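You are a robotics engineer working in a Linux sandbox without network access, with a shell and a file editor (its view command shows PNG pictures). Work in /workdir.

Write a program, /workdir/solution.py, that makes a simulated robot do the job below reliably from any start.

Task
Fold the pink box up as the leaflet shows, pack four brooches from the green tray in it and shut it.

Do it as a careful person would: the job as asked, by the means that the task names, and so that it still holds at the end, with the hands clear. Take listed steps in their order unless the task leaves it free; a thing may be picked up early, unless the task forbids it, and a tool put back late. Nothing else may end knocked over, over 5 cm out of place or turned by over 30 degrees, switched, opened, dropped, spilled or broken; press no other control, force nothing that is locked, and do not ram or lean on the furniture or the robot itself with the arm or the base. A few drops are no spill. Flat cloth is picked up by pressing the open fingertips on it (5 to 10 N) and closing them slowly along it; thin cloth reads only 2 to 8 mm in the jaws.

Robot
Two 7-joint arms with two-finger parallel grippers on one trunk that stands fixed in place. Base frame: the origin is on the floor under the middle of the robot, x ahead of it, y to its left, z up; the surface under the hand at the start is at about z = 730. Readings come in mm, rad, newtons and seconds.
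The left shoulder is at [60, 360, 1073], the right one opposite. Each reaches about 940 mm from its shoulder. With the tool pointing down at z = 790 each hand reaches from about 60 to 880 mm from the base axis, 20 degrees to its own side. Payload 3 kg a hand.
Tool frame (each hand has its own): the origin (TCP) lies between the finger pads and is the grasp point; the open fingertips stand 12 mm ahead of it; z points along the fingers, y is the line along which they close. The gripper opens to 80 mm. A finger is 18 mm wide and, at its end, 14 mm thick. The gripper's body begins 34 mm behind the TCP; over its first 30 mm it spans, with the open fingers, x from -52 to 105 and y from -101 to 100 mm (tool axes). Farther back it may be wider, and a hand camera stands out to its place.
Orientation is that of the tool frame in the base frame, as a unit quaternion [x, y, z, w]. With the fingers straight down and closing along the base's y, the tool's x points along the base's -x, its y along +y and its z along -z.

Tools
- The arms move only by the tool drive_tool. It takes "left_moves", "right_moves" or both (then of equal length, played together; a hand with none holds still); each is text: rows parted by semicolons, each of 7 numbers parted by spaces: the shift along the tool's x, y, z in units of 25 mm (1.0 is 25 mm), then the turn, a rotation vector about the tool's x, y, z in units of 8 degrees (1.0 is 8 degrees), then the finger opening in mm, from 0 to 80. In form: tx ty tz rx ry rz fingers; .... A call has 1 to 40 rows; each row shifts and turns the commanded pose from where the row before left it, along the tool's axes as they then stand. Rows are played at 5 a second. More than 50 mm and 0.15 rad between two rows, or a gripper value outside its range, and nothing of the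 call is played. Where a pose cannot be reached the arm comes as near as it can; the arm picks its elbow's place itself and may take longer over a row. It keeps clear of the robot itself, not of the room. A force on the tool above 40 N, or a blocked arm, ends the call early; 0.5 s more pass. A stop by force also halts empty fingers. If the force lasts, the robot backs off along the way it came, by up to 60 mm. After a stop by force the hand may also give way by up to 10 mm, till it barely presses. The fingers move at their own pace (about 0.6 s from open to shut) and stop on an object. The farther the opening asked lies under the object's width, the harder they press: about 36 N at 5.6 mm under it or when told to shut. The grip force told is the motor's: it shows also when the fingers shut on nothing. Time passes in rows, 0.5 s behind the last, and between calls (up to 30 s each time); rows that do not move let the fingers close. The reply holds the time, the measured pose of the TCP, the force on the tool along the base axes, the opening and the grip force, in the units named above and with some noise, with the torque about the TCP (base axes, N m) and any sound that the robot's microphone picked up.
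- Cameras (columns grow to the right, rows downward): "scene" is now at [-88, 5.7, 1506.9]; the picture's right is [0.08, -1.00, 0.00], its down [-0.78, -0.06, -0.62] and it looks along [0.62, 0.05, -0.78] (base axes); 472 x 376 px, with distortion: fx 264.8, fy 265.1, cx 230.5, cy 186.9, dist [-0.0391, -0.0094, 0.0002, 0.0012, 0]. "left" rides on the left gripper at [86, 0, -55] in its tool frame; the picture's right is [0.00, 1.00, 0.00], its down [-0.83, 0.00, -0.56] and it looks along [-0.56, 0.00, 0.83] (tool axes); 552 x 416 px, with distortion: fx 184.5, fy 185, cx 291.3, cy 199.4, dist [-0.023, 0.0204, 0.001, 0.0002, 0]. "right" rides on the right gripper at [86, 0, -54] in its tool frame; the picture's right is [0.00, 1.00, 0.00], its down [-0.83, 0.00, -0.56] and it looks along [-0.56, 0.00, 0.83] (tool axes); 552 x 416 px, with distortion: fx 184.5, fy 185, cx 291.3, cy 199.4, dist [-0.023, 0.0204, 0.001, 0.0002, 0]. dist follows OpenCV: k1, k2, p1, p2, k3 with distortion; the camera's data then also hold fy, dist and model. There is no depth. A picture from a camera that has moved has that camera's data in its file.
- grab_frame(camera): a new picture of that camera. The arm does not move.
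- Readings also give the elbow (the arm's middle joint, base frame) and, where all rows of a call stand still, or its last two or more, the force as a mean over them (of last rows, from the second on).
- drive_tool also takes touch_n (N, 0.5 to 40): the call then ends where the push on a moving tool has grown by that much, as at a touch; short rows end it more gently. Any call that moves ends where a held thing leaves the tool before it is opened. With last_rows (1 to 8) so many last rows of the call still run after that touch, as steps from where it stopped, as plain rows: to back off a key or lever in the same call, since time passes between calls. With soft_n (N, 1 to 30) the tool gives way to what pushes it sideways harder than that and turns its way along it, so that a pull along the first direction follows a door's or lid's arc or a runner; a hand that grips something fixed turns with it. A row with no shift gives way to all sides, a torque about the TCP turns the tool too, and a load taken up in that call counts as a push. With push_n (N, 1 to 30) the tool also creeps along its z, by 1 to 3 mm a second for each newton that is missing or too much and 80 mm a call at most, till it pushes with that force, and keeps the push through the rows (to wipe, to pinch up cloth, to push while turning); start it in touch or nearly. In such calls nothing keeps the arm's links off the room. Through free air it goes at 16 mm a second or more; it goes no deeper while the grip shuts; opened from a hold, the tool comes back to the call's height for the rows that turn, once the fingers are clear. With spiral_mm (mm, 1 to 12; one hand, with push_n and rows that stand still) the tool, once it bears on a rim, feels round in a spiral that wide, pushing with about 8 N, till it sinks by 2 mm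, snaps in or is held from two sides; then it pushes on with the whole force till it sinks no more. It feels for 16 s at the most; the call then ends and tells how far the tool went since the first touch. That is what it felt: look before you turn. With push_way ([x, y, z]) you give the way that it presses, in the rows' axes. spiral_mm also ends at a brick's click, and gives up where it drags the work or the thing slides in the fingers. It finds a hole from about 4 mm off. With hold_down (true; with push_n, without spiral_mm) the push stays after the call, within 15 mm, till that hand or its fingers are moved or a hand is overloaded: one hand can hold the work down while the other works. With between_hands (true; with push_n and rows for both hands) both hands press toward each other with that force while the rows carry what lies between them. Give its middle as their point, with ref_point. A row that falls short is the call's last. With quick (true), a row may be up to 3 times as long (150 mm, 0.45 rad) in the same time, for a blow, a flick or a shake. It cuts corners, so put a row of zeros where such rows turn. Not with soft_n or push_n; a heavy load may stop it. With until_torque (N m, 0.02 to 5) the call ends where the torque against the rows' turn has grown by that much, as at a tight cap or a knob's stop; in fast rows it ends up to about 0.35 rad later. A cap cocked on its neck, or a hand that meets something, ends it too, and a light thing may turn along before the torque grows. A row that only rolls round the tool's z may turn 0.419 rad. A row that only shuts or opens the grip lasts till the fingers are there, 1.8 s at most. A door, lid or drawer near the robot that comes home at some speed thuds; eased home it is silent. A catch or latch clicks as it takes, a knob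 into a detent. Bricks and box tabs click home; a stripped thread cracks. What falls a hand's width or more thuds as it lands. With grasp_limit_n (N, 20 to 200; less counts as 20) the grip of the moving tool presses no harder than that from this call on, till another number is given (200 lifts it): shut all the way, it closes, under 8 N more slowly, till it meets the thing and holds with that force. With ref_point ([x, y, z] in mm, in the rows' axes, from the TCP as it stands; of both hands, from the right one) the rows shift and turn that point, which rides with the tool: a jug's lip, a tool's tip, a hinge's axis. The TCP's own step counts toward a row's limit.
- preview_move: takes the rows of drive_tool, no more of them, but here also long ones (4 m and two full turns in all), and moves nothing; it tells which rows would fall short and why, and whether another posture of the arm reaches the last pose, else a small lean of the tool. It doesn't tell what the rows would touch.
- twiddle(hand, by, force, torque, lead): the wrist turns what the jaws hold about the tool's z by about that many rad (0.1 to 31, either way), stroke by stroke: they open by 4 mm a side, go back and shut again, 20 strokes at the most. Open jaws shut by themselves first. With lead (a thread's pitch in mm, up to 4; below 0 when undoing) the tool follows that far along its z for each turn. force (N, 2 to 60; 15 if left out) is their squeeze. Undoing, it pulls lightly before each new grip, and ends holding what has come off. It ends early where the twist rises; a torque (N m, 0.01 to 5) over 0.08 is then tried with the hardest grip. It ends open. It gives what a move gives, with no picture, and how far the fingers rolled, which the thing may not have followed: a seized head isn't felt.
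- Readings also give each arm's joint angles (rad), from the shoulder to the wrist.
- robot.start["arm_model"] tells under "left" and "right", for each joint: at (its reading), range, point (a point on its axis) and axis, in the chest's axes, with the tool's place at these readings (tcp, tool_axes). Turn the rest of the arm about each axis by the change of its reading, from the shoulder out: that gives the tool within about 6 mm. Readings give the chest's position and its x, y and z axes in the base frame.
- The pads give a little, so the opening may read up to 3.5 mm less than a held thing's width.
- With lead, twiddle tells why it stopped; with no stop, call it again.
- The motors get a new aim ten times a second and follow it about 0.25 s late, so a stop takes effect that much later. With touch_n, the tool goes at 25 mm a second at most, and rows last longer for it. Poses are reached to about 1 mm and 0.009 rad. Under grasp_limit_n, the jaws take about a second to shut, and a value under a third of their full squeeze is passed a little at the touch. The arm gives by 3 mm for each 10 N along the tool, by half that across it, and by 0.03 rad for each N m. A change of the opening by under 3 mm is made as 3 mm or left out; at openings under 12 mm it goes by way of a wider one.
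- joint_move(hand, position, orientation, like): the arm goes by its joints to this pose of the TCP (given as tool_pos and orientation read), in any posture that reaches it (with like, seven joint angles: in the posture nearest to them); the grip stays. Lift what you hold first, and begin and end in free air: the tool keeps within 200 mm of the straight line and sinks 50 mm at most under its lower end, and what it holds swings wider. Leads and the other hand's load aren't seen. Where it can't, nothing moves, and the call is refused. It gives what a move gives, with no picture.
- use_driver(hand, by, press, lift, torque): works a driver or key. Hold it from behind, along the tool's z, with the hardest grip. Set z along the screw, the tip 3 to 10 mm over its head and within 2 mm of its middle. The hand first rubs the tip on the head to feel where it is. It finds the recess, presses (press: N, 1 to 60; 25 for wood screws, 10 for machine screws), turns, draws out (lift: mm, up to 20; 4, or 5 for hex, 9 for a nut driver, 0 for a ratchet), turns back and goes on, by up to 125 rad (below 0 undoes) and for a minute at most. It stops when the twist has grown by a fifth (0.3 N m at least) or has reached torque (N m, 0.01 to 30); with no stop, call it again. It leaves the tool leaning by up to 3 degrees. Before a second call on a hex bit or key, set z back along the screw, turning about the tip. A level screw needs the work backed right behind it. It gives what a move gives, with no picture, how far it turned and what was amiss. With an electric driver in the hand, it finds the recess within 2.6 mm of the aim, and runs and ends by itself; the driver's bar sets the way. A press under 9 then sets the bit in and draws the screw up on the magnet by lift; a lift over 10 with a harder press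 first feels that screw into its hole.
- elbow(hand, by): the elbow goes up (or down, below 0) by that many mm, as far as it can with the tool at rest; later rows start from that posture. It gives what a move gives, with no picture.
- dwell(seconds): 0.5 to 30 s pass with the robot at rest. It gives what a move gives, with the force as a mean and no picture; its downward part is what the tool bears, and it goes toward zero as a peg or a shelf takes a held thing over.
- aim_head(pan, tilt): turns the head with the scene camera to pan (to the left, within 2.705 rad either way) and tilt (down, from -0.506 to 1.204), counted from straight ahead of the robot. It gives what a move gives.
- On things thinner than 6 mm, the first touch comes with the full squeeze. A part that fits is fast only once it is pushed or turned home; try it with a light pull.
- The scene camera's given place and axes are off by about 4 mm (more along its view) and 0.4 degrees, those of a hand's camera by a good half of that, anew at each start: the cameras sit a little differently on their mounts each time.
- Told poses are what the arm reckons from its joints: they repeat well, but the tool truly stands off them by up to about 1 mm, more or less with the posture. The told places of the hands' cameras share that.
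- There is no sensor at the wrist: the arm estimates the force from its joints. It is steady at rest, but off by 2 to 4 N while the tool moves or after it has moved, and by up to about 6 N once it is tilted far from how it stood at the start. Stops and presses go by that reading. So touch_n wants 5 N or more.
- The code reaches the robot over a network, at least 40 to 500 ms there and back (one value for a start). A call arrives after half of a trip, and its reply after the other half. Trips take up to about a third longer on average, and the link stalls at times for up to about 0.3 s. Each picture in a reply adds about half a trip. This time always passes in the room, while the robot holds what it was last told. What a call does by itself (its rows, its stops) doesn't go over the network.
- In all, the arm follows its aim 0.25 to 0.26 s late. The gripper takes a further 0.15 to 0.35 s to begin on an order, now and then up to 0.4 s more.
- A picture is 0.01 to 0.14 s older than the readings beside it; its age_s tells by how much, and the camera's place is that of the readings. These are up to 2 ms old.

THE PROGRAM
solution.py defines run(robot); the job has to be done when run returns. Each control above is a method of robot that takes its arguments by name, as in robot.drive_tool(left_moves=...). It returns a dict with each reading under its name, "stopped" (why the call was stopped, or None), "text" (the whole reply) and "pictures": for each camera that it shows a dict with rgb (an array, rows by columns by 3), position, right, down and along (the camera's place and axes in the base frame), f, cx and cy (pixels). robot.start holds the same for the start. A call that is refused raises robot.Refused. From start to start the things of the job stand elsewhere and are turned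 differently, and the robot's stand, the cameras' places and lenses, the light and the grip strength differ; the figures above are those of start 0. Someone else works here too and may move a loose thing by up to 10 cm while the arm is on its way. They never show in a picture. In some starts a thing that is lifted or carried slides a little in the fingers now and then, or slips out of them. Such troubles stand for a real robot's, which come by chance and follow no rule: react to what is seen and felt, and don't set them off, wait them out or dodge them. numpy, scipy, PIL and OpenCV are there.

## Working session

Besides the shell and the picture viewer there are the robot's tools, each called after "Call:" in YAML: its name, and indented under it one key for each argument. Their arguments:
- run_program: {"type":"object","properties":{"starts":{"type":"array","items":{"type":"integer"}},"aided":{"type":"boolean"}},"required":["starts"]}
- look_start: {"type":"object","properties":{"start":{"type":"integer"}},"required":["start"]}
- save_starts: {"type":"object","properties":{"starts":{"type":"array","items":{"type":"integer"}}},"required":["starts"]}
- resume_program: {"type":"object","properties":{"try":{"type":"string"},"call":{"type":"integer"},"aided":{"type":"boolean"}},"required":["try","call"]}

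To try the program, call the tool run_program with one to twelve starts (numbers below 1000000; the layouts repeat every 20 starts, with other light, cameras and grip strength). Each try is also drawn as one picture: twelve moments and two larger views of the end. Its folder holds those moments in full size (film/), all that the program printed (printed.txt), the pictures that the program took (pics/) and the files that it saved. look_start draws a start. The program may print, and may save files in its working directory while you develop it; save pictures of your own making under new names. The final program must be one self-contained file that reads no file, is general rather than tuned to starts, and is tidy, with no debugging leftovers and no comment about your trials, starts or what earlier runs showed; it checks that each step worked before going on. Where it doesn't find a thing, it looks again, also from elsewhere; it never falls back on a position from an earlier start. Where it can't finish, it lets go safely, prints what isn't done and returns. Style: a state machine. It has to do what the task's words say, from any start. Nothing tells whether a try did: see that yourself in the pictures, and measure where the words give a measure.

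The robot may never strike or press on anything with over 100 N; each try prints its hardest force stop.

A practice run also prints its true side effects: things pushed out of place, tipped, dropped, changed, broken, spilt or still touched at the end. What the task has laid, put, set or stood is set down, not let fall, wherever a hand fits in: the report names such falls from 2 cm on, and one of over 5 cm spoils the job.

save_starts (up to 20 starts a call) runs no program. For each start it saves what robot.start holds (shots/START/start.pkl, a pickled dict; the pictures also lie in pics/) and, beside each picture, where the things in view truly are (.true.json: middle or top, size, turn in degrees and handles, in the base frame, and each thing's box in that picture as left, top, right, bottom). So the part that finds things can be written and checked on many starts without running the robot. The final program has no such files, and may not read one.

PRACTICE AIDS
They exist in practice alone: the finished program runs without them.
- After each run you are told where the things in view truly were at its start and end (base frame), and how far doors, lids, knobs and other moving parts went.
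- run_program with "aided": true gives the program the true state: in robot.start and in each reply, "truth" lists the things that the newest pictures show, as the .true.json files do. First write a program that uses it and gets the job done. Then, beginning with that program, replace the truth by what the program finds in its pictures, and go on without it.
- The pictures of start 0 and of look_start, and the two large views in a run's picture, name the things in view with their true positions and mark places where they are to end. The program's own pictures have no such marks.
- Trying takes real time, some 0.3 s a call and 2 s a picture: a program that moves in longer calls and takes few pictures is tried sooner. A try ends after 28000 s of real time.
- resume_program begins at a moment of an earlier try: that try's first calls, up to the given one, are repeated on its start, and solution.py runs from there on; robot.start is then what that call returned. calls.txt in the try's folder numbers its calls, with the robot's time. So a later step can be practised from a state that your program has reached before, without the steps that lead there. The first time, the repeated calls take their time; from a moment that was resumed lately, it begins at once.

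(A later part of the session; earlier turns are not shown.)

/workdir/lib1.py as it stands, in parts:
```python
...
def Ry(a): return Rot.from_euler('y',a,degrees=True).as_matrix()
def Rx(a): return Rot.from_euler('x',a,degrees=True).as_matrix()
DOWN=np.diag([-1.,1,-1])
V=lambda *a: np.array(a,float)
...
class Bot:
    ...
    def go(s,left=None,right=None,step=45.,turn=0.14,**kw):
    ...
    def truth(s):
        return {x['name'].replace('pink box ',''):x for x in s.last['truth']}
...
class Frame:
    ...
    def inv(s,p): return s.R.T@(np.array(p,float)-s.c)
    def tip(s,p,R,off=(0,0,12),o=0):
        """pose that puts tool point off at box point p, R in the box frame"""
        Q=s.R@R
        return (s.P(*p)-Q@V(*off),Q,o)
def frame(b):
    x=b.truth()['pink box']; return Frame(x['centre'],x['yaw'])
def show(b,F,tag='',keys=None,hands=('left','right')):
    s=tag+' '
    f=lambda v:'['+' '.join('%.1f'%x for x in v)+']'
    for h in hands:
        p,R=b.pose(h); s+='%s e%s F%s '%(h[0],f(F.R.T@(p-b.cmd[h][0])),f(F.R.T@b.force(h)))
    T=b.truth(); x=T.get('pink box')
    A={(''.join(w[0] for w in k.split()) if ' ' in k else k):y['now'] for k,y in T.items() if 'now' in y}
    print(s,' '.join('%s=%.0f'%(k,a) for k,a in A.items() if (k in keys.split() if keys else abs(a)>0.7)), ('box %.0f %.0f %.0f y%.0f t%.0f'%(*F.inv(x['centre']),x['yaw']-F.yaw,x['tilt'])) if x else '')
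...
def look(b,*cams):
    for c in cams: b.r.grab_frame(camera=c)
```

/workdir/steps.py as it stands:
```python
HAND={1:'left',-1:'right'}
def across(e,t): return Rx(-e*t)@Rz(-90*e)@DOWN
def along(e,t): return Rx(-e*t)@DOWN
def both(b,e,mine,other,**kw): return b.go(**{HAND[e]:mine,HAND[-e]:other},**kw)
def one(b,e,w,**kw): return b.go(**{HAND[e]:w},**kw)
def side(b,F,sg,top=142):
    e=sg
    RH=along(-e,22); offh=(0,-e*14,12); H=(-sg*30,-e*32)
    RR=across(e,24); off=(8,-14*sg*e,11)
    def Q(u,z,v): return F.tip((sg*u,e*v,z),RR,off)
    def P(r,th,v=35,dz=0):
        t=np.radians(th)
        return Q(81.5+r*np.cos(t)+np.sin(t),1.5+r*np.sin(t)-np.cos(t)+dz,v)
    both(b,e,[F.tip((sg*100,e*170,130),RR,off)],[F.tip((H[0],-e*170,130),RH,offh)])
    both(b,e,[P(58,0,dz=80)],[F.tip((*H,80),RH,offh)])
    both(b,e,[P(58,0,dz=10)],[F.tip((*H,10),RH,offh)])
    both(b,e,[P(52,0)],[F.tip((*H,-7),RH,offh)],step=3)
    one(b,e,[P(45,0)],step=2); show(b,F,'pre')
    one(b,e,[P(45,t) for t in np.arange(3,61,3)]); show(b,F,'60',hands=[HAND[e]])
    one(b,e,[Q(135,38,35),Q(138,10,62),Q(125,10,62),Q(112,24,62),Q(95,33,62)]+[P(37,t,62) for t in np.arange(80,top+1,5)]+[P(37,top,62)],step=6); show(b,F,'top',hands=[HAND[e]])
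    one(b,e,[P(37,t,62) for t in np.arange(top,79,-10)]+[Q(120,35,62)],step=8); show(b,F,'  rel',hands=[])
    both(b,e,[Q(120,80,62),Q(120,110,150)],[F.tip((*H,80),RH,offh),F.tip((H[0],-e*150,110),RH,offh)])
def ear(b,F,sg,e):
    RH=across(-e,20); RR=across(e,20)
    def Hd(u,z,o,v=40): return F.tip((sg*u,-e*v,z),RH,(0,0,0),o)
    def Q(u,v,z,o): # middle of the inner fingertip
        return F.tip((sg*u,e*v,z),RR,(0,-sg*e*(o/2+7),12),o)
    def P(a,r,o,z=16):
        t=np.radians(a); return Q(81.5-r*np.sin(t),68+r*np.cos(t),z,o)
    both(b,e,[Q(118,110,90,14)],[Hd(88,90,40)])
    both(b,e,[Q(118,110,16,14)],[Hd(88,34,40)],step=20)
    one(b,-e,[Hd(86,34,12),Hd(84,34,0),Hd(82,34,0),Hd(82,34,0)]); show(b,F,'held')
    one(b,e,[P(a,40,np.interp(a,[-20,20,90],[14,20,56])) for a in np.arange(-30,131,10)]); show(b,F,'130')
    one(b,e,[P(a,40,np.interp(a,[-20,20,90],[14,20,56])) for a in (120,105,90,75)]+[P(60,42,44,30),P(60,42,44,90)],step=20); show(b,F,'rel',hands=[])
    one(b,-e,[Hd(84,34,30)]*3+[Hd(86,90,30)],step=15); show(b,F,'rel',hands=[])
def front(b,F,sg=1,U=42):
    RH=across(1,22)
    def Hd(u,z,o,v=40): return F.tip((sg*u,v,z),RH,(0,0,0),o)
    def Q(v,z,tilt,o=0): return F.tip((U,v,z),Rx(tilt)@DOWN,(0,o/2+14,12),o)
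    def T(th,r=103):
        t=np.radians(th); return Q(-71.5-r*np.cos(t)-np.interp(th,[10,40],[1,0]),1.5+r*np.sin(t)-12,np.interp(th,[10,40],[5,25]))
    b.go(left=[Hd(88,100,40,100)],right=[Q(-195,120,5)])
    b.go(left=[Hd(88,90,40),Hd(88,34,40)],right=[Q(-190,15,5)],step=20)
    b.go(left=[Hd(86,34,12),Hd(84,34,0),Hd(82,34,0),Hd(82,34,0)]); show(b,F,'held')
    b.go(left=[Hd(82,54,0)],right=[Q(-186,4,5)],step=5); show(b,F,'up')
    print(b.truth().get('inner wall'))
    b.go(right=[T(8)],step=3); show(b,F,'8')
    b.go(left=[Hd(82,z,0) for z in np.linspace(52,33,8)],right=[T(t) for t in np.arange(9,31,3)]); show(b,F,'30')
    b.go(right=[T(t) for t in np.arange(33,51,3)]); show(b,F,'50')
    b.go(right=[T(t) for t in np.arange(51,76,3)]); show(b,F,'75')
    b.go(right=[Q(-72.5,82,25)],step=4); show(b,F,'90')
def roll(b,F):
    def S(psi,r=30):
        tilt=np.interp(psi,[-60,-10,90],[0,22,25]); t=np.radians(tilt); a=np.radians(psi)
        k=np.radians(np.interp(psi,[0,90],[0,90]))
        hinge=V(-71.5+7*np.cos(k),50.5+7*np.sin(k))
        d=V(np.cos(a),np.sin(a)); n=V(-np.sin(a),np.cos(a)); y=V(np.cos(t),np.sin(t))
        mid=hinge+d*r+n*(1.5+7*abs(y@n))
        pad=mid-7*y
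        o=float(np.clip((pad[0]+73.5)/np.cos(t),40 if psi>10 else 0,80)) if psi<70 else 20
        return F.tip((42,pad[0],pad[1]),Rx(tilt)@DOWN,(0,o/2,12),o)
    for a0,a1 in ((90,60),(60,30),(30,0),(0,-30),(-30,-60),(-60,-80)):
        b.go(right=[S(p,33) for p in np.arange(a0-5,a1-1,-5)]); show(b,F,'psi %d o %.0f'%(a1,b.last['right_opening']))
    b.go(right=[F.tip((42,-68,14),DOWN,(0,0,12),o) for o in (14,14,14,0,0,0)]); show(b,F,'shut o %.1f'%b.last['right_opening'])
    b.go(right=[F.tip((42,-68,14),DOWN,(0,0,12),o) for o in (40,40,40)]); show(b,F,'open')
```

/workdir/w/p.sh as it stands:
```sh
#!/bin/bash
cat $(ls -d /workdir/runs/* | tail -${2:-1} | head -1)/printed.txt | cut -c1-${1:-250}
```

```bash
cd /workdir; python3 - <<'E'
s=open('steps.py').read()
s=s.replace("def side(b,F,sg,top=142)","def side(b,F,sg,top=174)")
s=s.replace("""    one(b,e,[Q(135,38,35),Q(138,10,62),Q(125,10,62),Q(112,24,62),Q(95,33,62)]+[P(37,t,62) for t in np.arange(80,top+1,5)]+[P(37,top,62)],step=6); show(b,F,'top',hands=[HAND[e]])
    one(b,e,[P(37,t,62) for t in np.arange(top,79,-10)]+[Q(120,35,62)],step=8); show(b,F,'  rel',hands=[])
    both(b,e,[Q(120,80,62),Q(120,110,150)]""",
"""    one(b,e,[Q(135,38,35),Q(138,10,50),Q(125,10,50),Q(112,24,50),Q(95,33,50)]+[P(np.interp(t,[80,130],[37,43]),t,50) for t in np.arange(80,top+1,5)]+[P(43,top,50)],step=6); show(b,F,'top',hands=[HAND[e]])
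    one(b,e,[P(42,t,50) for t in np.arange(top,74,-10)]+[Q(100,45,50)],step=8); show(b,F,'  rel',hands=[])
    both(b,e,[Q(100,90,50),Q(100,110,150)]""")
s=s.replace("""    both(b,e,[Q(118,110,90,14)],[Hd(88,90,40)])
    both(b,e,[Q(118,110,16,14)],[Hd(88,34,40)],step=20)
    one(b,-e,[Hd(86,34,12),Hd(84,34,0),Hd(82,34,0),Hd(82,34,0)]); show(b,F,'held')
    one(b,e,[P(a,40,np.interp(a,[-20,20,90],[14,20,56])) for a in np.arange(-30,131,10)]); show(b,F,'130')""",
"""    both(b,e,[P(-80,40,14,90)],[Hd(81.5,90,30)])
    both(b,e,[P(-80,40,14)],[Hd(81.5,34,30)],step=20)
    one(b,-e,[Hd(81.5,34,0)]*3); show(b,F,'held',hands=[])
    one(b,e,[P(a,40,np.interp(a,[-20,20,90],[14,20,56])) for a in np.arange(-70,131,10)]); show(b,F,'130',hands=[HAND[e]])""")
s=s.replace("[Hd(84,34,30)]*3+[Hd(86,90,30)],step=15); show(b,F,'rel',hands=[])","[Hd(81.5,34,30)]*3+[Hd(81.5,90,30)],step=15)")
s=s.replace("""    b.go(left=[Hd(88,100,40,100)],right=[Q(-195,120,5)])
    b.go(left=[Hd(88,90,40),Hd(88,34,40)],right=[Q(-190,15,5)],step=20)
    b.go(left=[Hd(86,34,12),Hd(84,34,0),Hd(82,34,0),Hd(82,34,0)]); show(b,F,'held')""","""    b.go(left=[Hd(82,100,30,100)],right=[Q(-195,120,5)])
    b.go(left=[Hd(82,90,30),Hd(82,34,30)],right=[Q(-190,15,5)],step=20)
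    b.go(left=[Hd(82,34,0)]*3); show(b,F,'held')""")
s=s.replace("    print(b.truth().get('inner wall'))\n","")
s=s.replace("""show(b,F,'psi %d o %.0f'%(a1,b.last['right_opening']))
""","""show(b,F,'psi %d o %.0f'%(a1,b.last['right_opening']))
        if a1==0:
            RH=across(1,22)
            b.go(left=[F.tip((82,40,34),RH,(0,0,0),30)]*3+[F.tip((82,40,90),RH,(0,0,0),30),F.tip((82,150,120),RH,(0,0,0),30)],step=25); show(b,F,'free')
""")
open('steps.py','w').write(s)
E
cat > main.py <<'E'
def run(robot):
    b=Bot(robot); F=frame(b)
    side(b,F,-1)
    F=frame(b)
    side(b,F,1)
    F=frame(b)
    b.go(left=[F.tip((80,170,120),across(1,20))],right=[F.tip((80,-170,120),across(-1,20))])
    ear(b,F,1,-1)
    ear(b,F,1,1)
    b.go(left=[F.tip((80,100,120),across(1,20),o=30),F.tip((-80,100,120),across(1,20),o=30)],right=[F.tip((80,-100,120),across(-1,20),o=30),F.tip((-80,-100,120),across(-1,20),o=30)])
    ear(b,F,-1,-1)
    ear(b,F,-1,1)
    F=frame(b)
    b.go(left=[F.tip((-80,100,120),across(1,20),o=30)],right=[F.tip((-80,-190,120),across(-1,20),o=30)])
    front(b,F)
    roll(b,F)
    look(b,'left','right')
E
cat lib1.py steps.py main.py > solution.py
```

```text
(no output)
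```

Call:
run_program:
  starts: [17]
  aided: true

```text
start 17: the program ran to its end; ended at 157 s after 66 calls; force stops 1, the hardest at 40 N; side effects: brooch box inner is still touched; picture: runs/021_start17/film.png
truly, at the start (base frame, mm): pink box middle [526.0, 114.0, 731.0], turned -5.0 degrees; brooch middle [626.0, -287.0, 746.0], turned 38.0 degrees; pink box inside top [526.0, 115.0, 733.0], turned -5.0 degrees; brooch middle [676.0, -232.0, 746.0], turned -42.0 degrees; brooch middle [570.0, -237.0, 746.0], turned 78.0 degrees; brooch middle [620.0, -181.0, 746.0], turned -2.0 degrees; green tray middle [623.0, -234.0, 735.0], turned 138.0 degrees; pink box right side middle [631.0, 104.0, 731.0], turned to -0.0 degrees (shut 90.0, open 0.0); box leaflet middle [878.0, 152.0, 863.0], turned -95.0 degrees; pink box right back ear middle [640.0, 199.0, 731.0], turned to 0.0 degrees (shut 90.0, open 0.0); pink box right front ear middle [622.0, 7.0, 731.0], turned to -0.0 degrees (shut 90.0, open 0.0); pink box back wall middle [534.0, 210.0, 731.0], turned to -0.0 degrees (shut 90.0, open 0.0); pink box right lid wing middle [638.0, 294.0, 731.0], turned to 0.0 degrees (shut 90.0, open 0.0); pink box front wall middle [517.0, 18.0, 731.0], turned to -0.0 degrees (shut 90.0, open 0.0); pink box wall top middle [514.0, -10.0, 731.0], turned to -0.0 degrees (shut 90.0, open 0.0); pink box lid middle [543.0, 300.0, 731.0], turned to 0.0 degrees (shut 90.0, open 0.0)
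truly, at the end (base frame, mm): pink box middle [535.0, 114.0, 731.0], turned -1.0 degrees; brooch middle [626.0, -287.0, 746.0], turned 38.0 degrees; pink box inside top [535.0, 116.0, 733.0], turned -1.0 degrees; brooch middle [676.0, -232.0, 746.0], turned -42.0 degrees; brooch middle [570.0, -237.0, 746.0], turned 78.0 degrees; brooch middle [620.0, -181.0, 746.0], turned -2.0 degrees; pink box right front ear middle [586.0, 44.0, 757.0], turned to 89.4 degrees (shut 90.0, open 0.0); pink box inner wall middle [534.0, 63.0, 765.0], turned to 60.4 degrees (shut 90.0, open 0.0); pink box front wall middle [533.0, 41.0, 756.0], turned to 87.2 degrees (shut 90.0, open 0.0); pink box wall top middle [533.0, 43.0, 781.0], turned to 78.3 degrees (shut 90.0, open 0.0); pink box right side middle [617.0, 112.0, 756.0], turned to 88.2 degrees (shut 90.0, open 0.0); pink box right back ear middle [592.0, 189.0, 757.0], turned to 73.8 degrees (shut 90.0, open 0.0); pink box right lid wing middle [634.0, 302.0, 732.0], turned to 0.2 degrees (shut 90.0, open 0.0); pink box left side middle [452.0, 115.0, 756.0], turned to 88.2 degrees (shut 90.0, open 0.0); pink box lid middle [538.0, 301.0, 732.0], turned to 0.0 degrees (shut 90.0, open 0.0); pink box back wall middle [537.0, 210.0, 731.0], turned to -0.0 degrees (shut 90.0, open 0.0)
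truly, parts that move: pink box right side turns from 90 (shut) to 0 (open) degrees: -0 at the start, -0 to 150.2 on the way, 88.2 at the end; pink box right back ear turns from 90 (shut) to 0 (open) degrees: 0 at the start, -37.2 to 147.8 on the way, 73.8 at the end; pink box right front ear turns from 90 (shut) to 0 (open) degrees: -0 at the start, -37.3 to 145.9 on the way, 89.4 at the end; pink box back wall turns from 90 (shut) to 0 (open) degrees: -0 at the start, -0.2 to 1.8 on the way, -0 at the end; pink box right lid wing turns from 90 (shut) to 0 (open) degrees: 0 at the start, 0 to 0.2 on the way, 0.2 at the end; pink box front wall turns from 90 (shut) to 0 (open) degrees: -0 at the start, -0 to 90.6 on the way, 87.2 at the end; pink box wall top turns from 90 (shut) to 0 (open) degrees: -0 at the start, -0 to 95.5 on the way, 78.3 at the end; pink box lid turns from 90 (shut) to 0 (open) degrees: 0 at the start, -0.3 to 0.1 on the way, 0 at the end
ls=90 lfe=78 lbe=-5 rfe=73 rs=81 box -0 1 2 y0 t0
130 l e[0.8 -0.4 0.2] F[-0.3 2.0 -1.0]  lbe=147 ls=90 lfe=78 rfe=73 rbe=74 box -0 1 2 y0 t0
rel  ls=90 lfe=78 lbe=75 rfe=73 rbe=74 box -0 1 2 y0 t0
held l e[1.0 0.8 -0.3] F[-0.1 2.0 1.9] r e[1.0 -1.0 -0.8] F[0.7 -0.9 -1.0]  rs=90 rbe=74 rfe=73 lbe=75 box 1 0 1 y0 t0
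up l e[0.7 -0.3 -0.3] F[-0.9 0.6 -0.3] r e[0.6 -0.2 -1.5] F[0.2 -0.6 0.0]  rs=84 rbe=74 rfe=73 lbe=75 box 1 -1 13 y0 t6
8 l e[0.6 0.3 -0.2] F[-0.5 1.4 -0.3] r e[0.8 -0.2 -1.2] F[0.5 -3.2 -0.3]  rs=84 rbe=74 rfe=73 lbe=75 lfe=78 box 2 0 13 y0 t6
30 l e[0.9 -0.6 1.3] F[2.4 2.0 4.0] r e[0.7 0.0 -1.2] F[-0.5 -2.1 -1.8]  rs=88 rbe=74 iw=11 wt=13 fw=14 rfe=73 bw=1 lfe=78 lbe=75 box 1 -2 3 y0 t1
50 l e[1.2 0.2 1.6] F[3.6 2.8 4.5] r e[0.3 -0.1 -1.5] F[-1.5 -3.6 -1.1]  rs=87 rbe=74 iw=14 wt=26 rfe=75 fw=21 bw=2 lfe=78 lbe=75 box 0 -2 4 y0 t2
75 l e[0.7 0.2 0.9] F[1.5 2.1 3.3] r e[0.1 -0.4 0.3] F[-0.7 -3.2 1.1]  rs=90 rbe=74 iw=10 wt=30 rfe=87 fw=54 lfe=78 lbe=75 box 1 0 2 y0 t1
90 l e[0.6 -0.2 0.6] F[0.9 1.3 2.3] r e[-0.0 -0.3 -0.9] F[-0.3 -2.3 3.6]  rs=90 rbe=74 iw=7 wt=25 rfe=89 fw=77 lfe=84 lbe=75 box 1 0 1 y0 t0
psi 60 o 40 l e[0.7 -0.1 0.7] F[0.8 3.5 1.4] r e[0.2 -0.8 -1.6] F[-0.4 -3.3 0.5]  rs=90 rbe=74 iw=6 wt=23 rfe=90 fw=90 lfe=97 lbe=75 box 1 0 2 y0 t0
psi 30 o 39 l e[0.9 0.6 0.7] F[1.0 5.0 1.8] r e[0.5 -1.3 -0.9] F[-0.7 -5.0 1.3]  rs=90 rbe=74 wt=48 rfe=90 iw=12 fw=91 lfe=108 lbe=75 box 1 0 2 y0 t0
psi 0 o 40 l e[1.0 0.5 0.6] F[1.1 4.3 1.7] r e[0.5 0.3 0.9] F[-0.1 -3.3 4.4]  rfe=90 rs=90 wt=78 rbe=74 iw=11 fw=91 lfe=114 ls=87 lbe=75 box 1 1 1 y0 t0
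free l e[0.7 -0.3 0.6] F[-0.1 1.6 -1.7] r e[0.3 0.5 0.6] F[0.1 -2.7 3.8]  rfe=90 wt=80 iw=10 fw=90 rs=89 lfe=114 rbe=74 ls=88 box 1 1 1 y0 t0
psi -30 o 36 l e[0.0 -0.6 -0.2] F[-0.4 1.5 -0.4] r e[0.7 2.2 8.9] F[-5.6 -2.2 18.9]  rfe=90 wt=87 iw=12 fw=90 rs=89 lfe=110 rbe=74 ls=92 box 1 1 1 y0 t0
psi -60 o 24 l e[0.3 -0.5 -0.4] F[-0.6 1.9 -1.3] r e[-0.1 0.3 -0.8] F[0.5 0.0 2.6]  rfe=90 iw=58 fw=88 wt=93 rs=90 lfe=90 rbe=74 ls=90 box -0 1 1 y0 t0
psi -80 o 19 l e[0.1 -0.4 -0.3] F[-0.5 1.9 -1.2] r e[-0.1 2.7 4.7] F[-0.9 2.5 12.1]  rfe=90 iw=64 fw=89 wt=96 rs=90 lfe=90 rbe=74 ls=90 box -0 1 1 y0 t0
shut o 18.2 l e[0.0 -0.4 -0.2] F[-0.5 1.9 -1.3] r e[-0.1 4.9 10.2] F[-3.5 4.4 22.3]  rfe=90 iw=67 fw=89 wt=93 rs=90 lfe=90 rbe=74 ls=90 box -0 1 1 y0 t0
SHORT right 11.8
open l e[0.3 -0.5 -0.4] F[-0.6 2.4 -1.3] r e[0.0 0.0 0.0] F[0.8 0.0 2.0]  rfe=89 iw=60 fw=87 wt=78 rs=88 lfe=89 rbe=74 ls=88 box 1 -4 1 y0 t0
```

```bash
cd /workdir; w/p.sh 190 | head -30
```

```text
pre l e[2.3 -0.2 8.2] F[-2.1 -0.3 18.9] r e[-1.8 -0.2 -0.0] F[-4.7 -1.2 0.6]   box 1 0 1 y0 t0
60 r e[-1.9 -0.3 0.5] F[-6.2 -3.5 1.8]  ls=54 box 3 0 1 y0 t0
SHORT right 19.0
STOPPED stopped in row 38 (right hand): the force on the tool passed its limit at 40 N (the readings are from after th
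top r e[0.0 0.0 0.0] F[-2.0 -1.3 1.0]  ls=120 box 8 3 1 y2 t0
  rel  ls=72 lfe=-6 lbe=-6 box 9 2 1 y2 t0
SHORT left 10.1
pre l e[3.0 1.2 1.3] F[7.9 0.4 3.3] r e[-0.7 -0.4 7.8] F[-6.2 -4.5 20.1]  ls=72 lfe=-6 lbe=-6 box -0 1 1 y0 t0
60 l e[3.3 2.2 1.4] F[8.1 3.1 4.1]  rs=55 ls=72 lfe=-6 lbe=-6 box -0 1 1 y1 t0
top l e[3.6 3.8 12.1] F[-1.5 8.2 28.2]  rbe=-37 rs=150 ls=72 lfe=-6 rfe=-37 lbe=-6 box -2 3 1 y2 t0
  rel  rs=81 rbe=-30 ls=72 lfe=-6 lbe=-6 rfe=-30 box -0 3 1 y2 t0
held  rs=90 rfe=-23 rbe=-30 ls=72 box 1 0 2 y0 t0
130 r e[-0.0 -0.3 -1.1] F[-1.2 -0.6 -0.4]  rfe=146 rs=90 rbe=-30 ls=72 box 1 0 2 y0 t0
rel  rs=90 rbe=-30 rfe=74 ls=72 box 1 0 2 y0 t0
held  rs=90 rbe=-23 rfe=74 ls=71 box 0 0 2 y0 t0
130 l e[0.9 -0.2 -0.6] F[-0.5 2.3 0.3]  rbe=148 rs=90 rfe=74 ls=71 box 0 -1 2 y0 t0
rel  rs=90 rfe=74 rbe=75 ls=71 box 0 -1 2 y0 t0
held  ls=90 lfe=-5 lbe=-5 rbe=74 rs=81 box 2 1 1 y0 t0
130 r e[-0.3 -0.9 -1.4] F[0.3 -1.0 0.1]  lfe=149 ls=90 lbe=-5 rbe=74 rfe=73 box 2 1 1 y0 t0
rel  ls=90 lbe=-5 lfe=78 rbe=74 rfe=73 box 2 1 1 y0 t0
held  ls=90 lfe=78 lbe=-5 rfe=73 rs=81 box -0 1 2 y0 t0
130 l e[0.8 -0.4 0.2] F[-0.3 2.0 -1.0]  lbe=147 ls=90 lfe=78 rfe=73 rbe=74 box -0 1 2 y0 t0
rel  ls=90 lfe=78 lbe=75 rfe=73 rbe=74 box -0 1 2 y0 t0
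held l e[1.0 0.8 -0.3] F[-0.1 2.0 1.9] r e[1.0 -1.0 -0.8] F[0.7 -0.9 -1.0]  rs=90 rbe=74 rfe=73 lbe=75 box 1 0 1 y0 t0
up l e[0.7 -0.3 -0.3] F[-0.9 0.6 -0.3] r e[0.6 -0.2 -1.5] F[0.2 -0.6 0.0]  rs=84 rbe=74 rfe=73 lbe=75 box 1 -1 13 y0 t6
8 l e[0.6 0.3 -0.2] F[-0.5 1.4 -0.3] r e[0.8 -0.2 -1.2] F[0.5 -3.2 -0.3]  rs=84 rbe=74 rfe=73 lbe=75 lfe=78 box 2 0 13 y0 t6
30 l e[0.9 -0.6 1.3] F[2.4 2.0 4.0] r e[0.7 0.0 -1.2] F[-0.5 -2.1 -1.8]  rs=88 rbe=74 iw=11 wt=13 fw=14 rfe=73 bw=1 lfe=78 lbe=75 box 1 -2 3 y0 t1
50 l e[1.2 0.2 1.6] F[3.6 2.8 4.5] r e[0.3 -0.1 -1.5] F[-1.5 -3.6 -1.1]  rs=87 rbe=74 iw=14 wt=26 rfe=75 fw=21 bw=2 lfe=78 lbe=75 box 0 -2 4 y0 t2
75 l e[0.7 0.2 0.9] F[1.5 2.1 3.3] r e[0.1 -0.4 0.3] F[-0.7 -3.2 1.1]  rs=90 rbe=74 iw=10 wt=30 rfe=87 fw=54 lfe=78 lbe=75 box 1 0 2 y0 t1
90 l e[0.6 -0.2 0.6] F[0.9 1.3 2.3] r e[-0.0 -0.3 -0.9] F[-0.3 -2.3 3.6]  rs=90 rbe=74 iw=7 wt=25 rfe=89 fw=77 lfe=84 lbe=75 box 1 0 1 y0 t0
```

```bash
cd /workdir; cat > w/log.py <<'E'
import pickle,sys,glob
def load(d):
    out=[]
    with open(d+'/log.pkl','rb') as f:
        while True:
            try: out.append(pickle.load(f))
            except EOFError: return out
E
python3 - <<'E'
import sys; sys.path.insert(0,'w')
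from log import load
L=load('runs/021_start17')
for i,(r,c) in enumerate(L):
    if r['stopped']: print(i,r['text'])
E
python3 -c "
import cv2,numpy as np,glob
fs=sorted(glob.glob('runs/021*/pics/*.png')); print(fs)
ims=[cv2.resize(cv2.imread(f),None,fx=1.5,fy=1.5) for f in fs[-2:]]
cv2.imwrite('w/o2.png',np.hstack(ims))"
```

```text
6 t: 21.4
left_tool_pos: [565.7, 137.1, 749.0]
left_orientation: [0.023, 0.982, -0.188, -0.012]
left_contact_force: [0.8, 1.1, 4.9]
left_moment: [0.0, -0.07, -0.02]
left_opening: 0.0
left_grip_force: 21.9
left_joint angles: [0.15, 0.63, 0.241, 2.164, 0.719, 0.346, -0.384]
left_elbow: [305.0, 303.0, 1281.0]
right_tool_pos: [453.7, 74.7, 778.8]
right_orientation: [-0.656, 0.724, 0.132, 0.167]
right_contact_force: [-2.1, -1.1, 1.0]
right_moment: [0.23, -0.16, -0.15]
right_opening: 0.0
right_grip_force: 0.0
right_joint angles: [0.653, 0.609, 0.26, 2.142, 1.101, 0.087, -1.719]
right_elbow: [242.9, -193.9, 1287.0]
right joints allow a turn about the tool's z of: [3.84, -3.84]
chest position: [-0.0, 0.1, 1073.1]
chest axes: [[1.0, 0.0, 0.0001], [0.0, 1.0, 0.0], [-0.0001, 0.0, 1.0]]
head pan, tilt: [-0.061, 0.866]
stops so far: 1, the hardest at 40 N
stopped in row 38 (right hand): the force on the tool passed its limit at 40 N (the readings are from after the stop); the commanded pose is now the measured one
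['runs/021_start17/pics/000_left.png', 'runs/021_start17/pics/000_right.png', 'runs/021_start17/pics/000_scene.png', 'runs/021_start17/pics/086_left.png', 'runs/021_start17/pics/087_right.png']
```

View /workdir/w/o2.png

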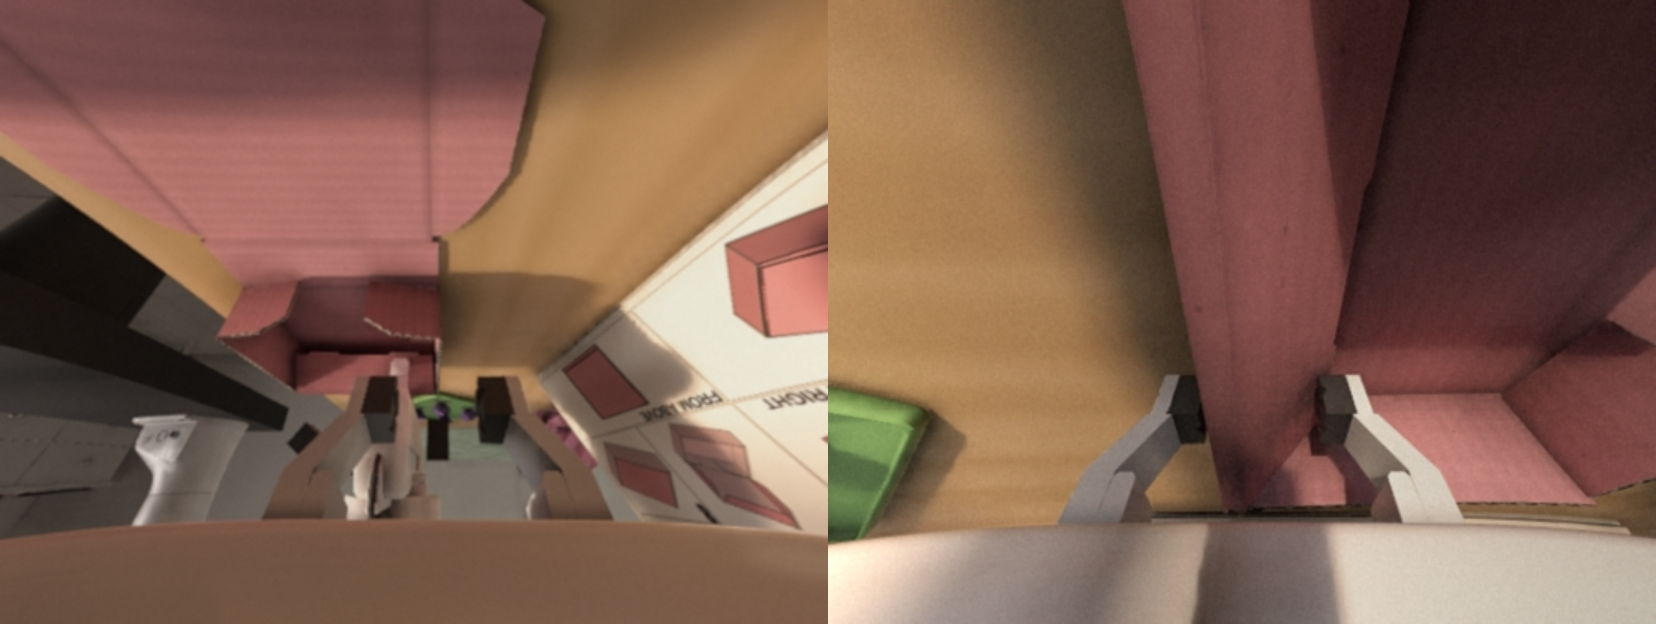

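```bash
cd /workdir; cat > w/geom.py <<'E'
import numpy as np
from scipy.spatial import cKDTree
def loft(levels,step=4):
    P=[]
    zs=[l[0] for l in levels]
    for z in np.arange(zs[0],zs[-1]+0.01,step):
        x0,x1,y0,y1=[np.interp(z,zs,[l[i] for l in levels]) for i in (1,2,3,4)]
        xs=np.linspace(x0,x1,int((x1-x0)/step)+2); ys=np.linspace(y0,y1,int((y1-y0)/step)+2)
        if z==zs[0] or z+step>zs[-1]: P+=[(x,y,-z) for x in xs for y in ys]
        else: P+=[(x,y,-z) for x in xs for y in (y0,y1)]+[(x,y,-z) for x in (x0,x1) for y in ys]
    return np.array(P)
def parts(o):
    h=o/2
    th=np.linspace(0,2*np.pi,60)
    d={'f+':loft([(-12,-9,9,h,h+14),(34,-10,10,h,h+26)],3),'f-':loft([(-12,-9,9,-h-14,-h),(34,-10,10,-h-26,-h)],3),
       'body':loft([(34,-16,16,-88,88),(48,-22,22,-102,102),(85,-31,31,-102,102),(112,-31,31,-95,95)]),
       'cam':loft([(44,80,95,-18,18),(70,72,108,-18,18),(85,82,92,-18,18)]),
       'mount':np.array([(x,0,-np.interp(x,[25,85],[92,68])) for x in np.arange(25,85,4)]),
       'block':loft([(42,-52,-29,-15,15),(85,-52,-29,-15,15)]),
       'wrist':np.array([(45*np.cos(t),45*np.sin(t),-z) for t in th for z in np.arange(112,260,5)])}
    return d
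def world(pose): 
    p,R,o=pose; return {k:P@R.T+p for k,P in parts(o).items()}
def gap(a,b):
    A,B=world(a),world(b); best=(1e9,)
    for k,P in A.items():
        T=cKDTree(P)
        for l,Q in B.items():
            d=T.query(Q)[0].min()
            if d<best[0]: best=(round(d,1),k,l)
    return best
def low(a):
    A=world(a); return {k:round(P[:,2].min()-730,1) for k,P in A.items() if k in('body','cam','block','f+','f-')}
E
python3 - <<'E'
import sys; sys.path.insert(0,'w')
from geom import *
exec(open('lib1.py').read()); exec(open('steps.py').read())
F=Frame((0,0),0)
for sg in (-1,1):
  e=sg
  RH=along(-e,22); offh=(0,-e*14,12); RR=across(e,24); off=(8,-14*sg*e,11)
  for hv in (32,45):
    H=F.tip((-sg*30,-e*hv,1),RH,offh)
    for v in (45,50,55,62):
        print(sg,hv,v,[gap(H,F.tip((sg*(81.5+43*np.cos(np.radians(t))),e*v,1.5+43*np.sin(np.radians(t))),RR,off)) for t in (110,140,160)])
E
```

```text
-1 32 45 [(np.float64(0.5), 'body', 'body'), (np.float64(0.5), 'body', 'body'), (np.float64(0.3), 'body', 'body')]
-1 32 50 [(np.float64(1.4), 'body', 'body'), (np.float64(0.2), 'body', 'body'), (np.float64(1.2), 'body', 'body')]
-1 32 55 [(np.float64(0.9), 'body', 'body'), (np.float64(0.3), 'body', 'body'), (np.float64(2.5), 'body', 'body')]
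-1 32 62 [(np.float64(6.2), 'body', 'body'), (np.float64(7.0), 'body', 'body'), (np.float64(9.3), 'body', 'body')]
-1 45 45 [(np.float64(2.2), 'body', 'body'), (np.float64(3.0), 'body', 'body'), (np.float64(5.3), 'body', 'body')]
-1 45 50 [(np.float64(7.2), 'body', 'body'), (np.float64(8.0), 'body', 'body'), (np.float64(10.3), 'body', 'body')]
-1 45 55 [(np.float64(12.2), 'body', 'body'), (np.float64(13.0), 'body', 'body'), (np.float64(15.2), 'body', 'body')]
-1 45 62 [(np.float64(19.2), 'body', 'body'), (np.float64(20.0), 'body', 'body'), (np.float64(22.1), 'body', 'body')]
1 32 45 [(np.float64(0.5), 'body', 'body'), (np.float64(0.5), 'body', 'body'), (np.float64(0.3), 'body', 'body')]
1 32 50 [(np.float64(1.4), 'body', 'body'), (np.float64(0.2), 'body', 'body'), (np.float64(1.2), 'body', 'body')]
1 32 55 [(np.float64(0.9), 'body', 'body'), (np.float64(0.3), 'body', 'body'), (np.float64(2.5), 'body', 'body')]
1 32 62 [(np.float64(6.2), 'body', 'body'), (np.float64(7.0), 'body', 'body'), (np.float64(9.3), 'body', 'body')]
1 45 45 [(np.float64(2.2), 'body', 'body'), (np.float64(3.0), 'body', 'body'), (np.float64(5.3), 'body', 'body')]
1 45 50 [(np.float64(7.2), 'body', 'body'), (np.float64(8.0), 'body', 'body'), (np.float64(10.3), 'body', 'body')]
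1 45 55 [(np.float64(12.2), 'body', 'body'), (np.float64(13.0), 'body', 'body'), (np.float64(15.2), 'body', 'body')]
1 45 62 [(np.float64(19.2), 'body', 'body'), (np.float64(20.0), 'body', 'body'), (np.float64(22.1), 'body', 'body')]
```

```bash
cd /workdir; cat > main.py <<'E'
def run(robot):
    b=Bot(robot); F=frame(b)
    p,R=b.cmd['right']; print(F.inv(p+R@V(0,0,12)), b.open)
    z=F.inv(p+R@V(0,0,12))[2]
    def G(o,z,v=None): return F.tip((42,-73+o/2 if v is None else v,z),DOWN,(0,0,12),o)
    for o,dz in ((19,0),(15,1),(12,2)):
        b.go(right=[G(o,z+dz)]*3); show(b,F,'o %.1f g %.1f'%(b.last['right_opening'],b.last['right_grip_force']),hands=['right'])
    b.go(right=[G(0,z+2,-68)]*5); show(b,F,'o %.1f g %.1f'%(b.last['right_opening'],b.last['right_grip_force']),hands=['right'])
    b.go(right=[G(0,z-3,-68)]*3); show(b,F,'o %.1f g %.1f'%(b.last['right_opening'],b.last['right_grip_force']),hands=['right'])
    b.go(right=[G(40,z,-68)]*5); show(b,F,'o %.1f'%b.last['right_opening'],hands=['right'])
    b.go(right=[G(40,100,-68)]); show(b,F,'o %.1f'%b.last['right_opening'],hands=['right'])
    look(b,'left','right')
E
cat lib1.py steps.py main.py > solution.py
```

```text
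(no output)
```

Call:
resume_program:
  try: "runs/021_start17"
  call: 61
  aided: true

```text
start 17: the program ran to its end; ended at 162 s after 9 calls; force stops 1, the hardest at 40 N; side effects: none; picture: runs/022_start17/film.png
truly, at the start (base frame, mm): pink box middle [526.0, 114.0, 731.0], turned -5.0 degrees; brooch middle [626.0, -287.0, 746.0], turned 38.0 degrees; pink box inside top [526.0, 115.0, 733.0], turned -5.0 degrees; brooch middle [676.0, -232.0, 746.0], turned -42.0 degrees; brooch middle [570.0, -237.0, 746.0], turned 78.0 degrees; brooch middle [620.0, -181.0, 746.0], turned -2.0 degrees; green tray middle [623.0, -234.0, 735.0], turned 138.0 degrees; pink box right side middle [631.0, 104.0, 731.0], turned to -0.0 degrees (shut 90.0, open 0.0); box leaflet middle [878.0, 152.0, 863.0], turned -95.0 degrees; pink box right back ear middle [640.0, 199.0, 731.0], turned to 0.0 degrees (shut 90.0, open 0.0); pink box right front ear middle [622.0, 7.0, 731.0], turned to -0.0 degrees (shut 90.0, open 0.0); pink box back wall middle [534.0, 210.0, 731.0], turned to -0.0 degrees (shut 90.0, open 0.0); pink box right lid wing middle [638.0, 294.0, 731.0], turned to 0.0 degrees (shut 90.0, open 0.0); pink box front wall middle [517.0, 18.0, 731.0], turned to -0.0 degrees (shut 90.0, open 0.0); pink box wall top middle [514.0, -10.0, 731.0], turned to -0.0 degrees (shut 90.0, open 0.0); pink box lid middle [543.0, 300.0, 731.0], turned to 0.0 degrees (shut 90.0, open 0.0)
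truly, at the end (base frame, mm): pink box middle [536.0, 119.0, 731.0], turned -1.0 degrees; brooch middle [626.0, -287.0, 746.0], turned 38.0 degrees; pink box inside top [536.0, 120.0, 733.0], turned -1.0 degrees; brooch middle [676.0, -232.0, 746.0], turned -42.0 degrees; brooch middle [570.0, -237.0, 746.0], turned 78.0 degrees; brooch middle [620.0, -181.0, 746.0], turned -2.0 degrees; pink box inner wall middle [534.0, 40.0, 787.0], turned to 52.1 degrees (shut 90.0, open 0.0); pink box right front ear middle [591.0, 44.0, 760.0], turned to 80.2 degrees (shut 90.0, open 0.0); pink box wall top middle [534.0, 17.0, 773.0], turned to 50.8 degrees (shut 90.0, open 0.0); pink box front wall middle [534.0, 32.0, 751.0], turned to 51.5 degrees (shut 90.0, open 0.0); pink box right side middle [621.0, 117.0, 756.0], turned to 80.9 degrees (shut 90.0, open 0.0); pink box right back ear middle [596.0, 194.0, 760.0], turned to 73.7 degrees (shut 90.0, open 0.0); pink box right lid wing middle [634.0, 307.0, 732.0], turned to 0.2 degrees (shut 90.0, open 0.0); pink box left front ear middle [475.0, 47.0, 762.0], turned to 80.9 degrees (shut 90.0, open 0.0); pink box lid middle [539.0, 306.0, 732.0], turned to -0.2 degrees (shut 90.0, open 0.0); pink box back wall middle [537.0, 215.0, 732.0], turned to 0.1 degrees (shut 90.0, open 0.0)
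truly, parts that move: pink box right side turns from 90 (shut) to 0 (open) degrees: -0 at the start, -0 to 150.2 on the way, 80.9 at the end; pink box right back ear turns from 90 (shut) to 0 (open) degrees: 0 at the start, -37.2 to 147.8 on the way, 73.7 at the end; pink box right front ear turns from 90 (shut) to 0 (open) degrees: -0 at the start, -37.3 to 145.9 on the way, 80.2 at the end; pink box back wall turns from 90 (shut) to 0 (open) degrees: -0 at the start, -0.2 to 1.8 on the way, 0.1 at the end; pink box right lid wing turns from 90 (shut) to 0 (open) degrees: 0 at the start, 0 to 0.2 on the way, 0.2 at the end; pink box front wall turns from 90 (shut) to 0 (open) degrees: -0 at the start, -0 to 90.6 on the way, 51.5 at the end; pink box wall top turns from 90 (shut) to 0 (open) degrees: -0 at the start, -0 to 93.2 on the way, 50.8 at the end; pink box lid turns from 90 (shut) to 0 (open) degrees: 0 at the start, -0.3 to 0.1 on the way, -0.2 at the end
[ 41.9 -61.9  24.9] {'left': 29.6, 'right': 24.3}
STOPPED stopped in row 3 (right hand): the held thing left the tool; the commanded pose is now the measured one
o 16.7 g 21.9 r e[0.0 0.0 0.0] F[0.8 -0.3 3.1]  rfe=90 iw=75 wt=88 fw=89 rs=89 lfe=90 rbe=74 ls=89 box 1 1 2 y0 t0
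o 17.5 g 10.5 r e[0.2 0.5 0.3] F[-0.3 -0.2 2.4]  rfe=90 iw=76 wt=88 fw=89 rs=89 lfe=90 rbe=74 ls=89 box 1 0 1 y0 t0
o 14.8 g 15.9 r e[0.3 0.2 0.2] F[0.8 -0.3 2.3]  rfe=90 iw=90 wt=77 fw=90 rs=89 lfe=91 rbe=74 ls=89 box 1 -2 1 y0 t0
o 12.9 g 27.8 r e[-0.4 0.1 0.2] F[1.2 -0.7 2.9]  rfe=90 iw=98 wt=72 fw=90 rs=88 lfe=91 rbe=74 ls=88 box 1 -2 2 y0 t0
o 12.5 g 28.3 r e[-0.2 0.2 5.2] F[-2.5 -4.3 14.1]  rfe=90 iw=99 wt=72 fw=90 rs=88 lfe=91 rbe=74 ls=88 box 1 -2 1 y0 t0
o 39.5 r e[0.1 0.6 -0.8] F[0.3 -0.1 -0.7]  rfe=89 iw=72 fw=87 wt=69 rs=88 lfe=89 rbe=74 ls=88 box 1 -8 2 y-1 t0
o 39.5 r e[-0.1 0.8 -1.3] F[-0.2 -0.3 -0.2]  iw=52 rfe=80 wt=51 fw=52 rs=81 rbe=74 lfe=81 box 2 0 1 y0 t0
```

```bash
cd /workdir; tail -10 runs/022*/calls.txt; cat > main.py <<'E'
def run(robot):
    b=Bot(robot); F=frame(b)
    p,R=b.cmd['right']; print(F.inv(p+R@V(0,0,12)), b.open)
    def G(o,z,v=None): return F.tip((42,-73+o/2 if v is None else v,z),DOWN,(0,0,12),o)
    def S(): show(b,F,'o %.1f g %.1f'%(b.last['right_opening'],b.last['right_grip_force']),hands=['right'])
    b.go(right=[G(22,27)]*3); S()
    b.go(right=[G(22,11)],step=3); S()
    b.go(right=[G(0,11,-68)]*5); S()
    b.go(right=[G(0,11,-68)]*5); S()
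    b.go(right=[G(0,7,-68)]*3); S()
    b.go(right=[G(0,3,-68)]*3); S()
    look(b,'right')
    b.go(right=[G(30,10,-68)]*5); S()
    b.go(right=[G(30,100,-68)]); S()
    look(b,'left','right')
E
cat lib1.py steps.py main.py > solution.py
```

```text
61 151.6 s drive_tool
62 153.4 s drive_tool
63 154.5 s drive_tool
64 156.2 s drive_tool
65 157.8 s drive_tool
66 158.9 s drive_tool
67 160.5 s drive_tool
68 161.6 s drive_tool
69 161.7 s grab_frame
70 161.8 s grab_frame
```

Call:
resume_program:
  try: "runs/022_start17"
  call: 65
  aided: true

```text
start 17: the program ran to its end; ended at 170 s after 11 calls; force stops 0; side effects: none; picture: runs/023_start17/film.png
truly, at the start (base frame, mm): pink box middle [526.0, 114.0, 731.0], turned -5.0 degrees; brooch middle [626.0, -287.0, 746.0], turned 38.0 degrees; pink box inside top [526.0, 115.0, 733.0], turned -5.0 degrees; brooch middle [676.0, -232.0, 746.0], turned -42.0 degrees; brooch middle [570.0, -237.0, 746.0], turned 78.0 degrees; brooch middle [620.0, -181.0, 746.0], turned -2.0 degrees; green tray middle [623.0, -234.0, 735.0], turned 138.0 degrees; pink box right side middle [631.0, 104.0, 731.0], turned to -0.0 degrees (shut 90.0, open 0.0); box leaflet middle [878.0, 152.0, 863.0], turned -95.0 degrees; pink box right back ear middle [640.0, 199.0, 731.0], turned to 0.0 degrees (shut 90.0, open 0.0); pink box right front ear middle [622.0, 7.0, 731.0], turned to -0.0 degrees (shut 90.0, open 0.0); pink box back wall middle [534.0, 210.0, 731.0], turned to -0.0 degrees (shut 90.0, open 0.0); pink box right lid wing middle [638.0, 294.0, 731.0], turned to 0.0 degrees (shut 90.0, open 0.0); pink box front wall middle [517.0, 18.0, 731.0], turned to -0.0 degrees (shut 90.0, open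 0.0); pink box wall top middle [514.0, -10.0, 731.0], turned to -0.0 degrees (shut 90.0, open 0.0); pink box lid middle [543.0, 300.0, 731.0], turned to 0.0 degrees (shut 90.0, open 0.0)
truly, at the end (base frame, mm): pink box middle [536.0, 117.0, 732.0], turned -1.0 degrees; brooch middle [626.0, -287.0, 746.0], turned 38.0 degrees; pink box inside top [536.0, 119.0, 733.0], turned -1.0 degrees; brooch middle [676.0, -232.0, 746.0], turned -42.0 degrees; brooch middle [570.0, -237.0, 746.0], turned 78.0 degrees; brooch middle [620.0, -181.0, 746.0], turned -2.0 degrees; pink box wall top middle [535.0, 49.0, 781.0], turned to 75.0 degrees (shut 90.0, open 0.0); pink box right front ear middle [587.0, 48.0, 757.0], turned to 89.6 degrees (shut 90.0, open 0.0); pink box inner wall middle [535.0, 52.0, 758.0], turned to 103.9 degrees (shut 90.0, open 0.0); pink box front wall middle [535.0, 45.0, 756.0], turned to 89.6 degrees (shut 90.0, open 0.0); pink box right side middle [618.0, 116.0, 756.0], turned to 88.5 degrees (shut 90.0, open 0.0); pink box right back ear middle [593.0, 192.0, 757.0], turned to 73.6 degrees (shut 90.0, open 0.0); pink box right lid wing middle [635.0, 306.0, 732.0], turned to 0.2 degrees (shut 90.0, open 0.0); pink box left front ear middle [482.0, 50.0, 757.0], turned to 89.6 degrees (shut 90.0, open 0.0); pink box lid middle [539.0, 304.0, 731.0], turned to 0.0 degrees (shut 90.0, open 0.0); pink box back wall middle [538.0, 213.0, 732.0], turned to -0.0 degrees (shut 90.0, open 0.0)
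truly, parts that move: pink box right side turns from 90 (shut) to 0 (open) degrees: -0 at the start, -0 to 89.5 on the way, 88.5 at the end; pink box right back ear turns from 90 (shut) to 0 (open) degrees: 0 at the start, 0 to 73.9 on the way, 73.6 at the end; pink box right front ear turns from 90 (shut) to 0 (open) degrees: -0 at the start, -0 to 90 on the way, 89.6 at the end; pink box back wall turns from 90 (shut) to 0 (open) degrees: -0 at the start, -0 to -0 on the way, -0 at the end; pink box right lid wing turns from 90 (shut) to 0 (open) degrees: 0 at the start, 0 to 0.2 on the way, 0.2 at the end; pink box front wall turns from 90 (shut) to 0 (open) degrees: -0 at the start, -0 to 90.5 on the way, 89.6 at the end; pink box wall top turns from 90 (shut) to 0 (open) degrees: -0 at the start, -0 to 93.2 on the way, 75 at the end; pink box lid turns from 90 (shut) to 0 (open) degrees: 0 at the start, 0 to 0 on the way, 0 at the end
[ 40.9 -65.8  27. ] {'left': 29.6, 'right': 12.9}
o 22.4 g 2.3 r e[-0.4 -0.6 -0.6] F[1.3 -1.8 1.9]  rfe=89 iw=84 wt=72 fw=88 rs=88 lfe=89 rbe=74 ls=88 box 1 1 1 y0 t0
o 22.4 g 1.4 r e[-0.1 -0.1 -0.9] F[1.3 -0.1 0.7]  rfe=90 iw=84 fw=89 wt=80 rs=88 lfe=90 rbe=74 ls=88 box 1 0 2 y0 t0
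o 9.1 g 27.6 r e[-0.2 0.0 -0.7] F[1.1 0.1 0.2]  rfe=90 fw=90 iw=108 wt=72 rs=88 lfe=90 rbe=74 ls=88 box 0 0 2 y0 t0
o 9.1 g 27.7 r e[-0.2 0.0 -0.6] F[1.0 -0.3 0.5]  rfe=90 fw=90 iw=108 wt=72 rs=88 lfe=90 rbe=74 ls=88 box 0 0 2 y0 t0
o 9.1 g 27.7 r e[0.3 0.4 3.2] F[-0.4 -1.6 7.5]  rfe=90 fw=90 iw=108 wt=72 rs=88 lfe=90 rbe=74 ls=88 box 1 1 1 y0 t0
o 9.1 g 28.4 r e[0.4 0.7 7.0] F[-4.0 -3.2 16.0]  rfe=90 fw=90 iw=108 wt=72 rs=88 lfe=90 rbe=74 ls=88 box 1 1 1 y0 t0
o 30.0 g 0.1 r e[0.2 -0.7 -1.5] F[1.3 0.6 0.1]  rfe=90 fw=90 iw=104 wt=75 rs=88 lfe=90 rbe=74 ls=88 box 1 0 2 y0 t0
o 30.0 g 0.0 r e[0.4 1.2 -1.5] F[1.4 0.3 -0.4]  wt=75 rfe=90 iw=104 fw=90 rs=88 rbe=74 lfe=90 box 1 0 2 y0 t0
```

```bash
cd /workdir; python3 - <<'E'
import sys; sys.path.insert(0,'w')
from log import load
L=load('runs/023_start17')
print(L[2][0].keys()); print(L[2][0]['text'])
E
tail -13 runs/023*/calls.txt
cat > main.py <<'E'
def run(robot):
    b=Bot(robot); F=frame(b)
    def G(o,z,u=42): return F.tip((u,-66,z),DOWN,(0,0,12),o)
    def S(): show(b,F,'o %.1f g %.1f'%(b.last['right_opening'],b.last['right_grip_force']),hands=['right'])
    b.go(right=[G(0,90)]*3+[G(0,60)],step=10); S()
    for z in (52,50,48,45,42):
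        b.go(right=[G(0,z)]*3,step=2); S()
    b.go(right=[G(0,70)]); S()
    b.go(right=[F.tip((0,20,130),Rx(-20)@Ry(25)@DOWN,(0,0,12),80)]); S()
    look(b,'left','right')
E
cat lib1.py steps.py main.py > solution.py
```

```text
dict_keys(['stopped', 'text', 't', 'left_tool_pos', 'left_orientation', 'left_contact_force', 'left_mean force', 'left_moment', 'left_opening', 'left_grip_force', 'left_joint angles', 'left_elbow', 'right_tool_pos', 'right_orientation', 'right_contact_force', 'right_mean force', 'right_moment', 'right_opening', 'right_grip_force', 'right_joint angles', 'right_elbow', "right joints allow a turn about the tool's z of", 'chest position', 'chest axes', 'head pan, tilt', 'stops so far', 'truth'])
t: 162.8
left_tool_pos: [619.0, 266.1, 849.7]
left_orientation: [0.7, 0.689, -0.136, 0.13]
left_contact_force: [-0.3, 2.2, -1.4]
left_mean force: [-0.33, 2.01, -1.34]
left_moment: [-0.32, -0.03, 0.01]
left_opening: 29.6
left_grip_force: 0.0
left_joint angles: [-0.164, 0.422, 0.272, 2.157, 0.482, 0.607, -1.904]
left_elbow: [263.0, 370.9, 1329.1]
right_tool_pos: [575.6, 48.3, 752.3]
right_orientation: [0.008, 1.0, -0.005, 0.001]
right_contact_force: [1.1, 0.1, 0.2]
right_mean force: [0.63, -0.12, 0.91]
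right_moment: [0.1, 0.19, -0.06]
right_opening: 9.1
right_grip_force: 27.6
right_joint angles: [0.714, 0.813, -0.045, 1.73, 0.042, 0.606, 0.663]
right_elbow: [278.9, -175.0, 1230.2]
right joints allow a turn about the tool's z of: [1.92, -4.887]
chest position: [0.1, 0.1, 1073.1]
chest axes: [[1.0, 0.0, 0.0], [0.0, 1.0, 0.0], [0.0, 0.0, 1.0]]
head pan, tilt: [-0.061, 0.866]
stops so far: 1, the hardest at 40 N
64 156.2 s drive_tool
65 157.8 s drive_tool
66 159.4 s drive_tool
67 161.2 s drive_tool
68 162.8 s drive_tool
69 164.3 s drive_tool
70 165.5 s drive_tool
71 166.7 s drive_tool
72 166.7 s grab_frame
73 168.3 s drive_tool
74 169.4 s drive_tool
75 169.5 s grab_frame
76 169.6 s grab_frame
```

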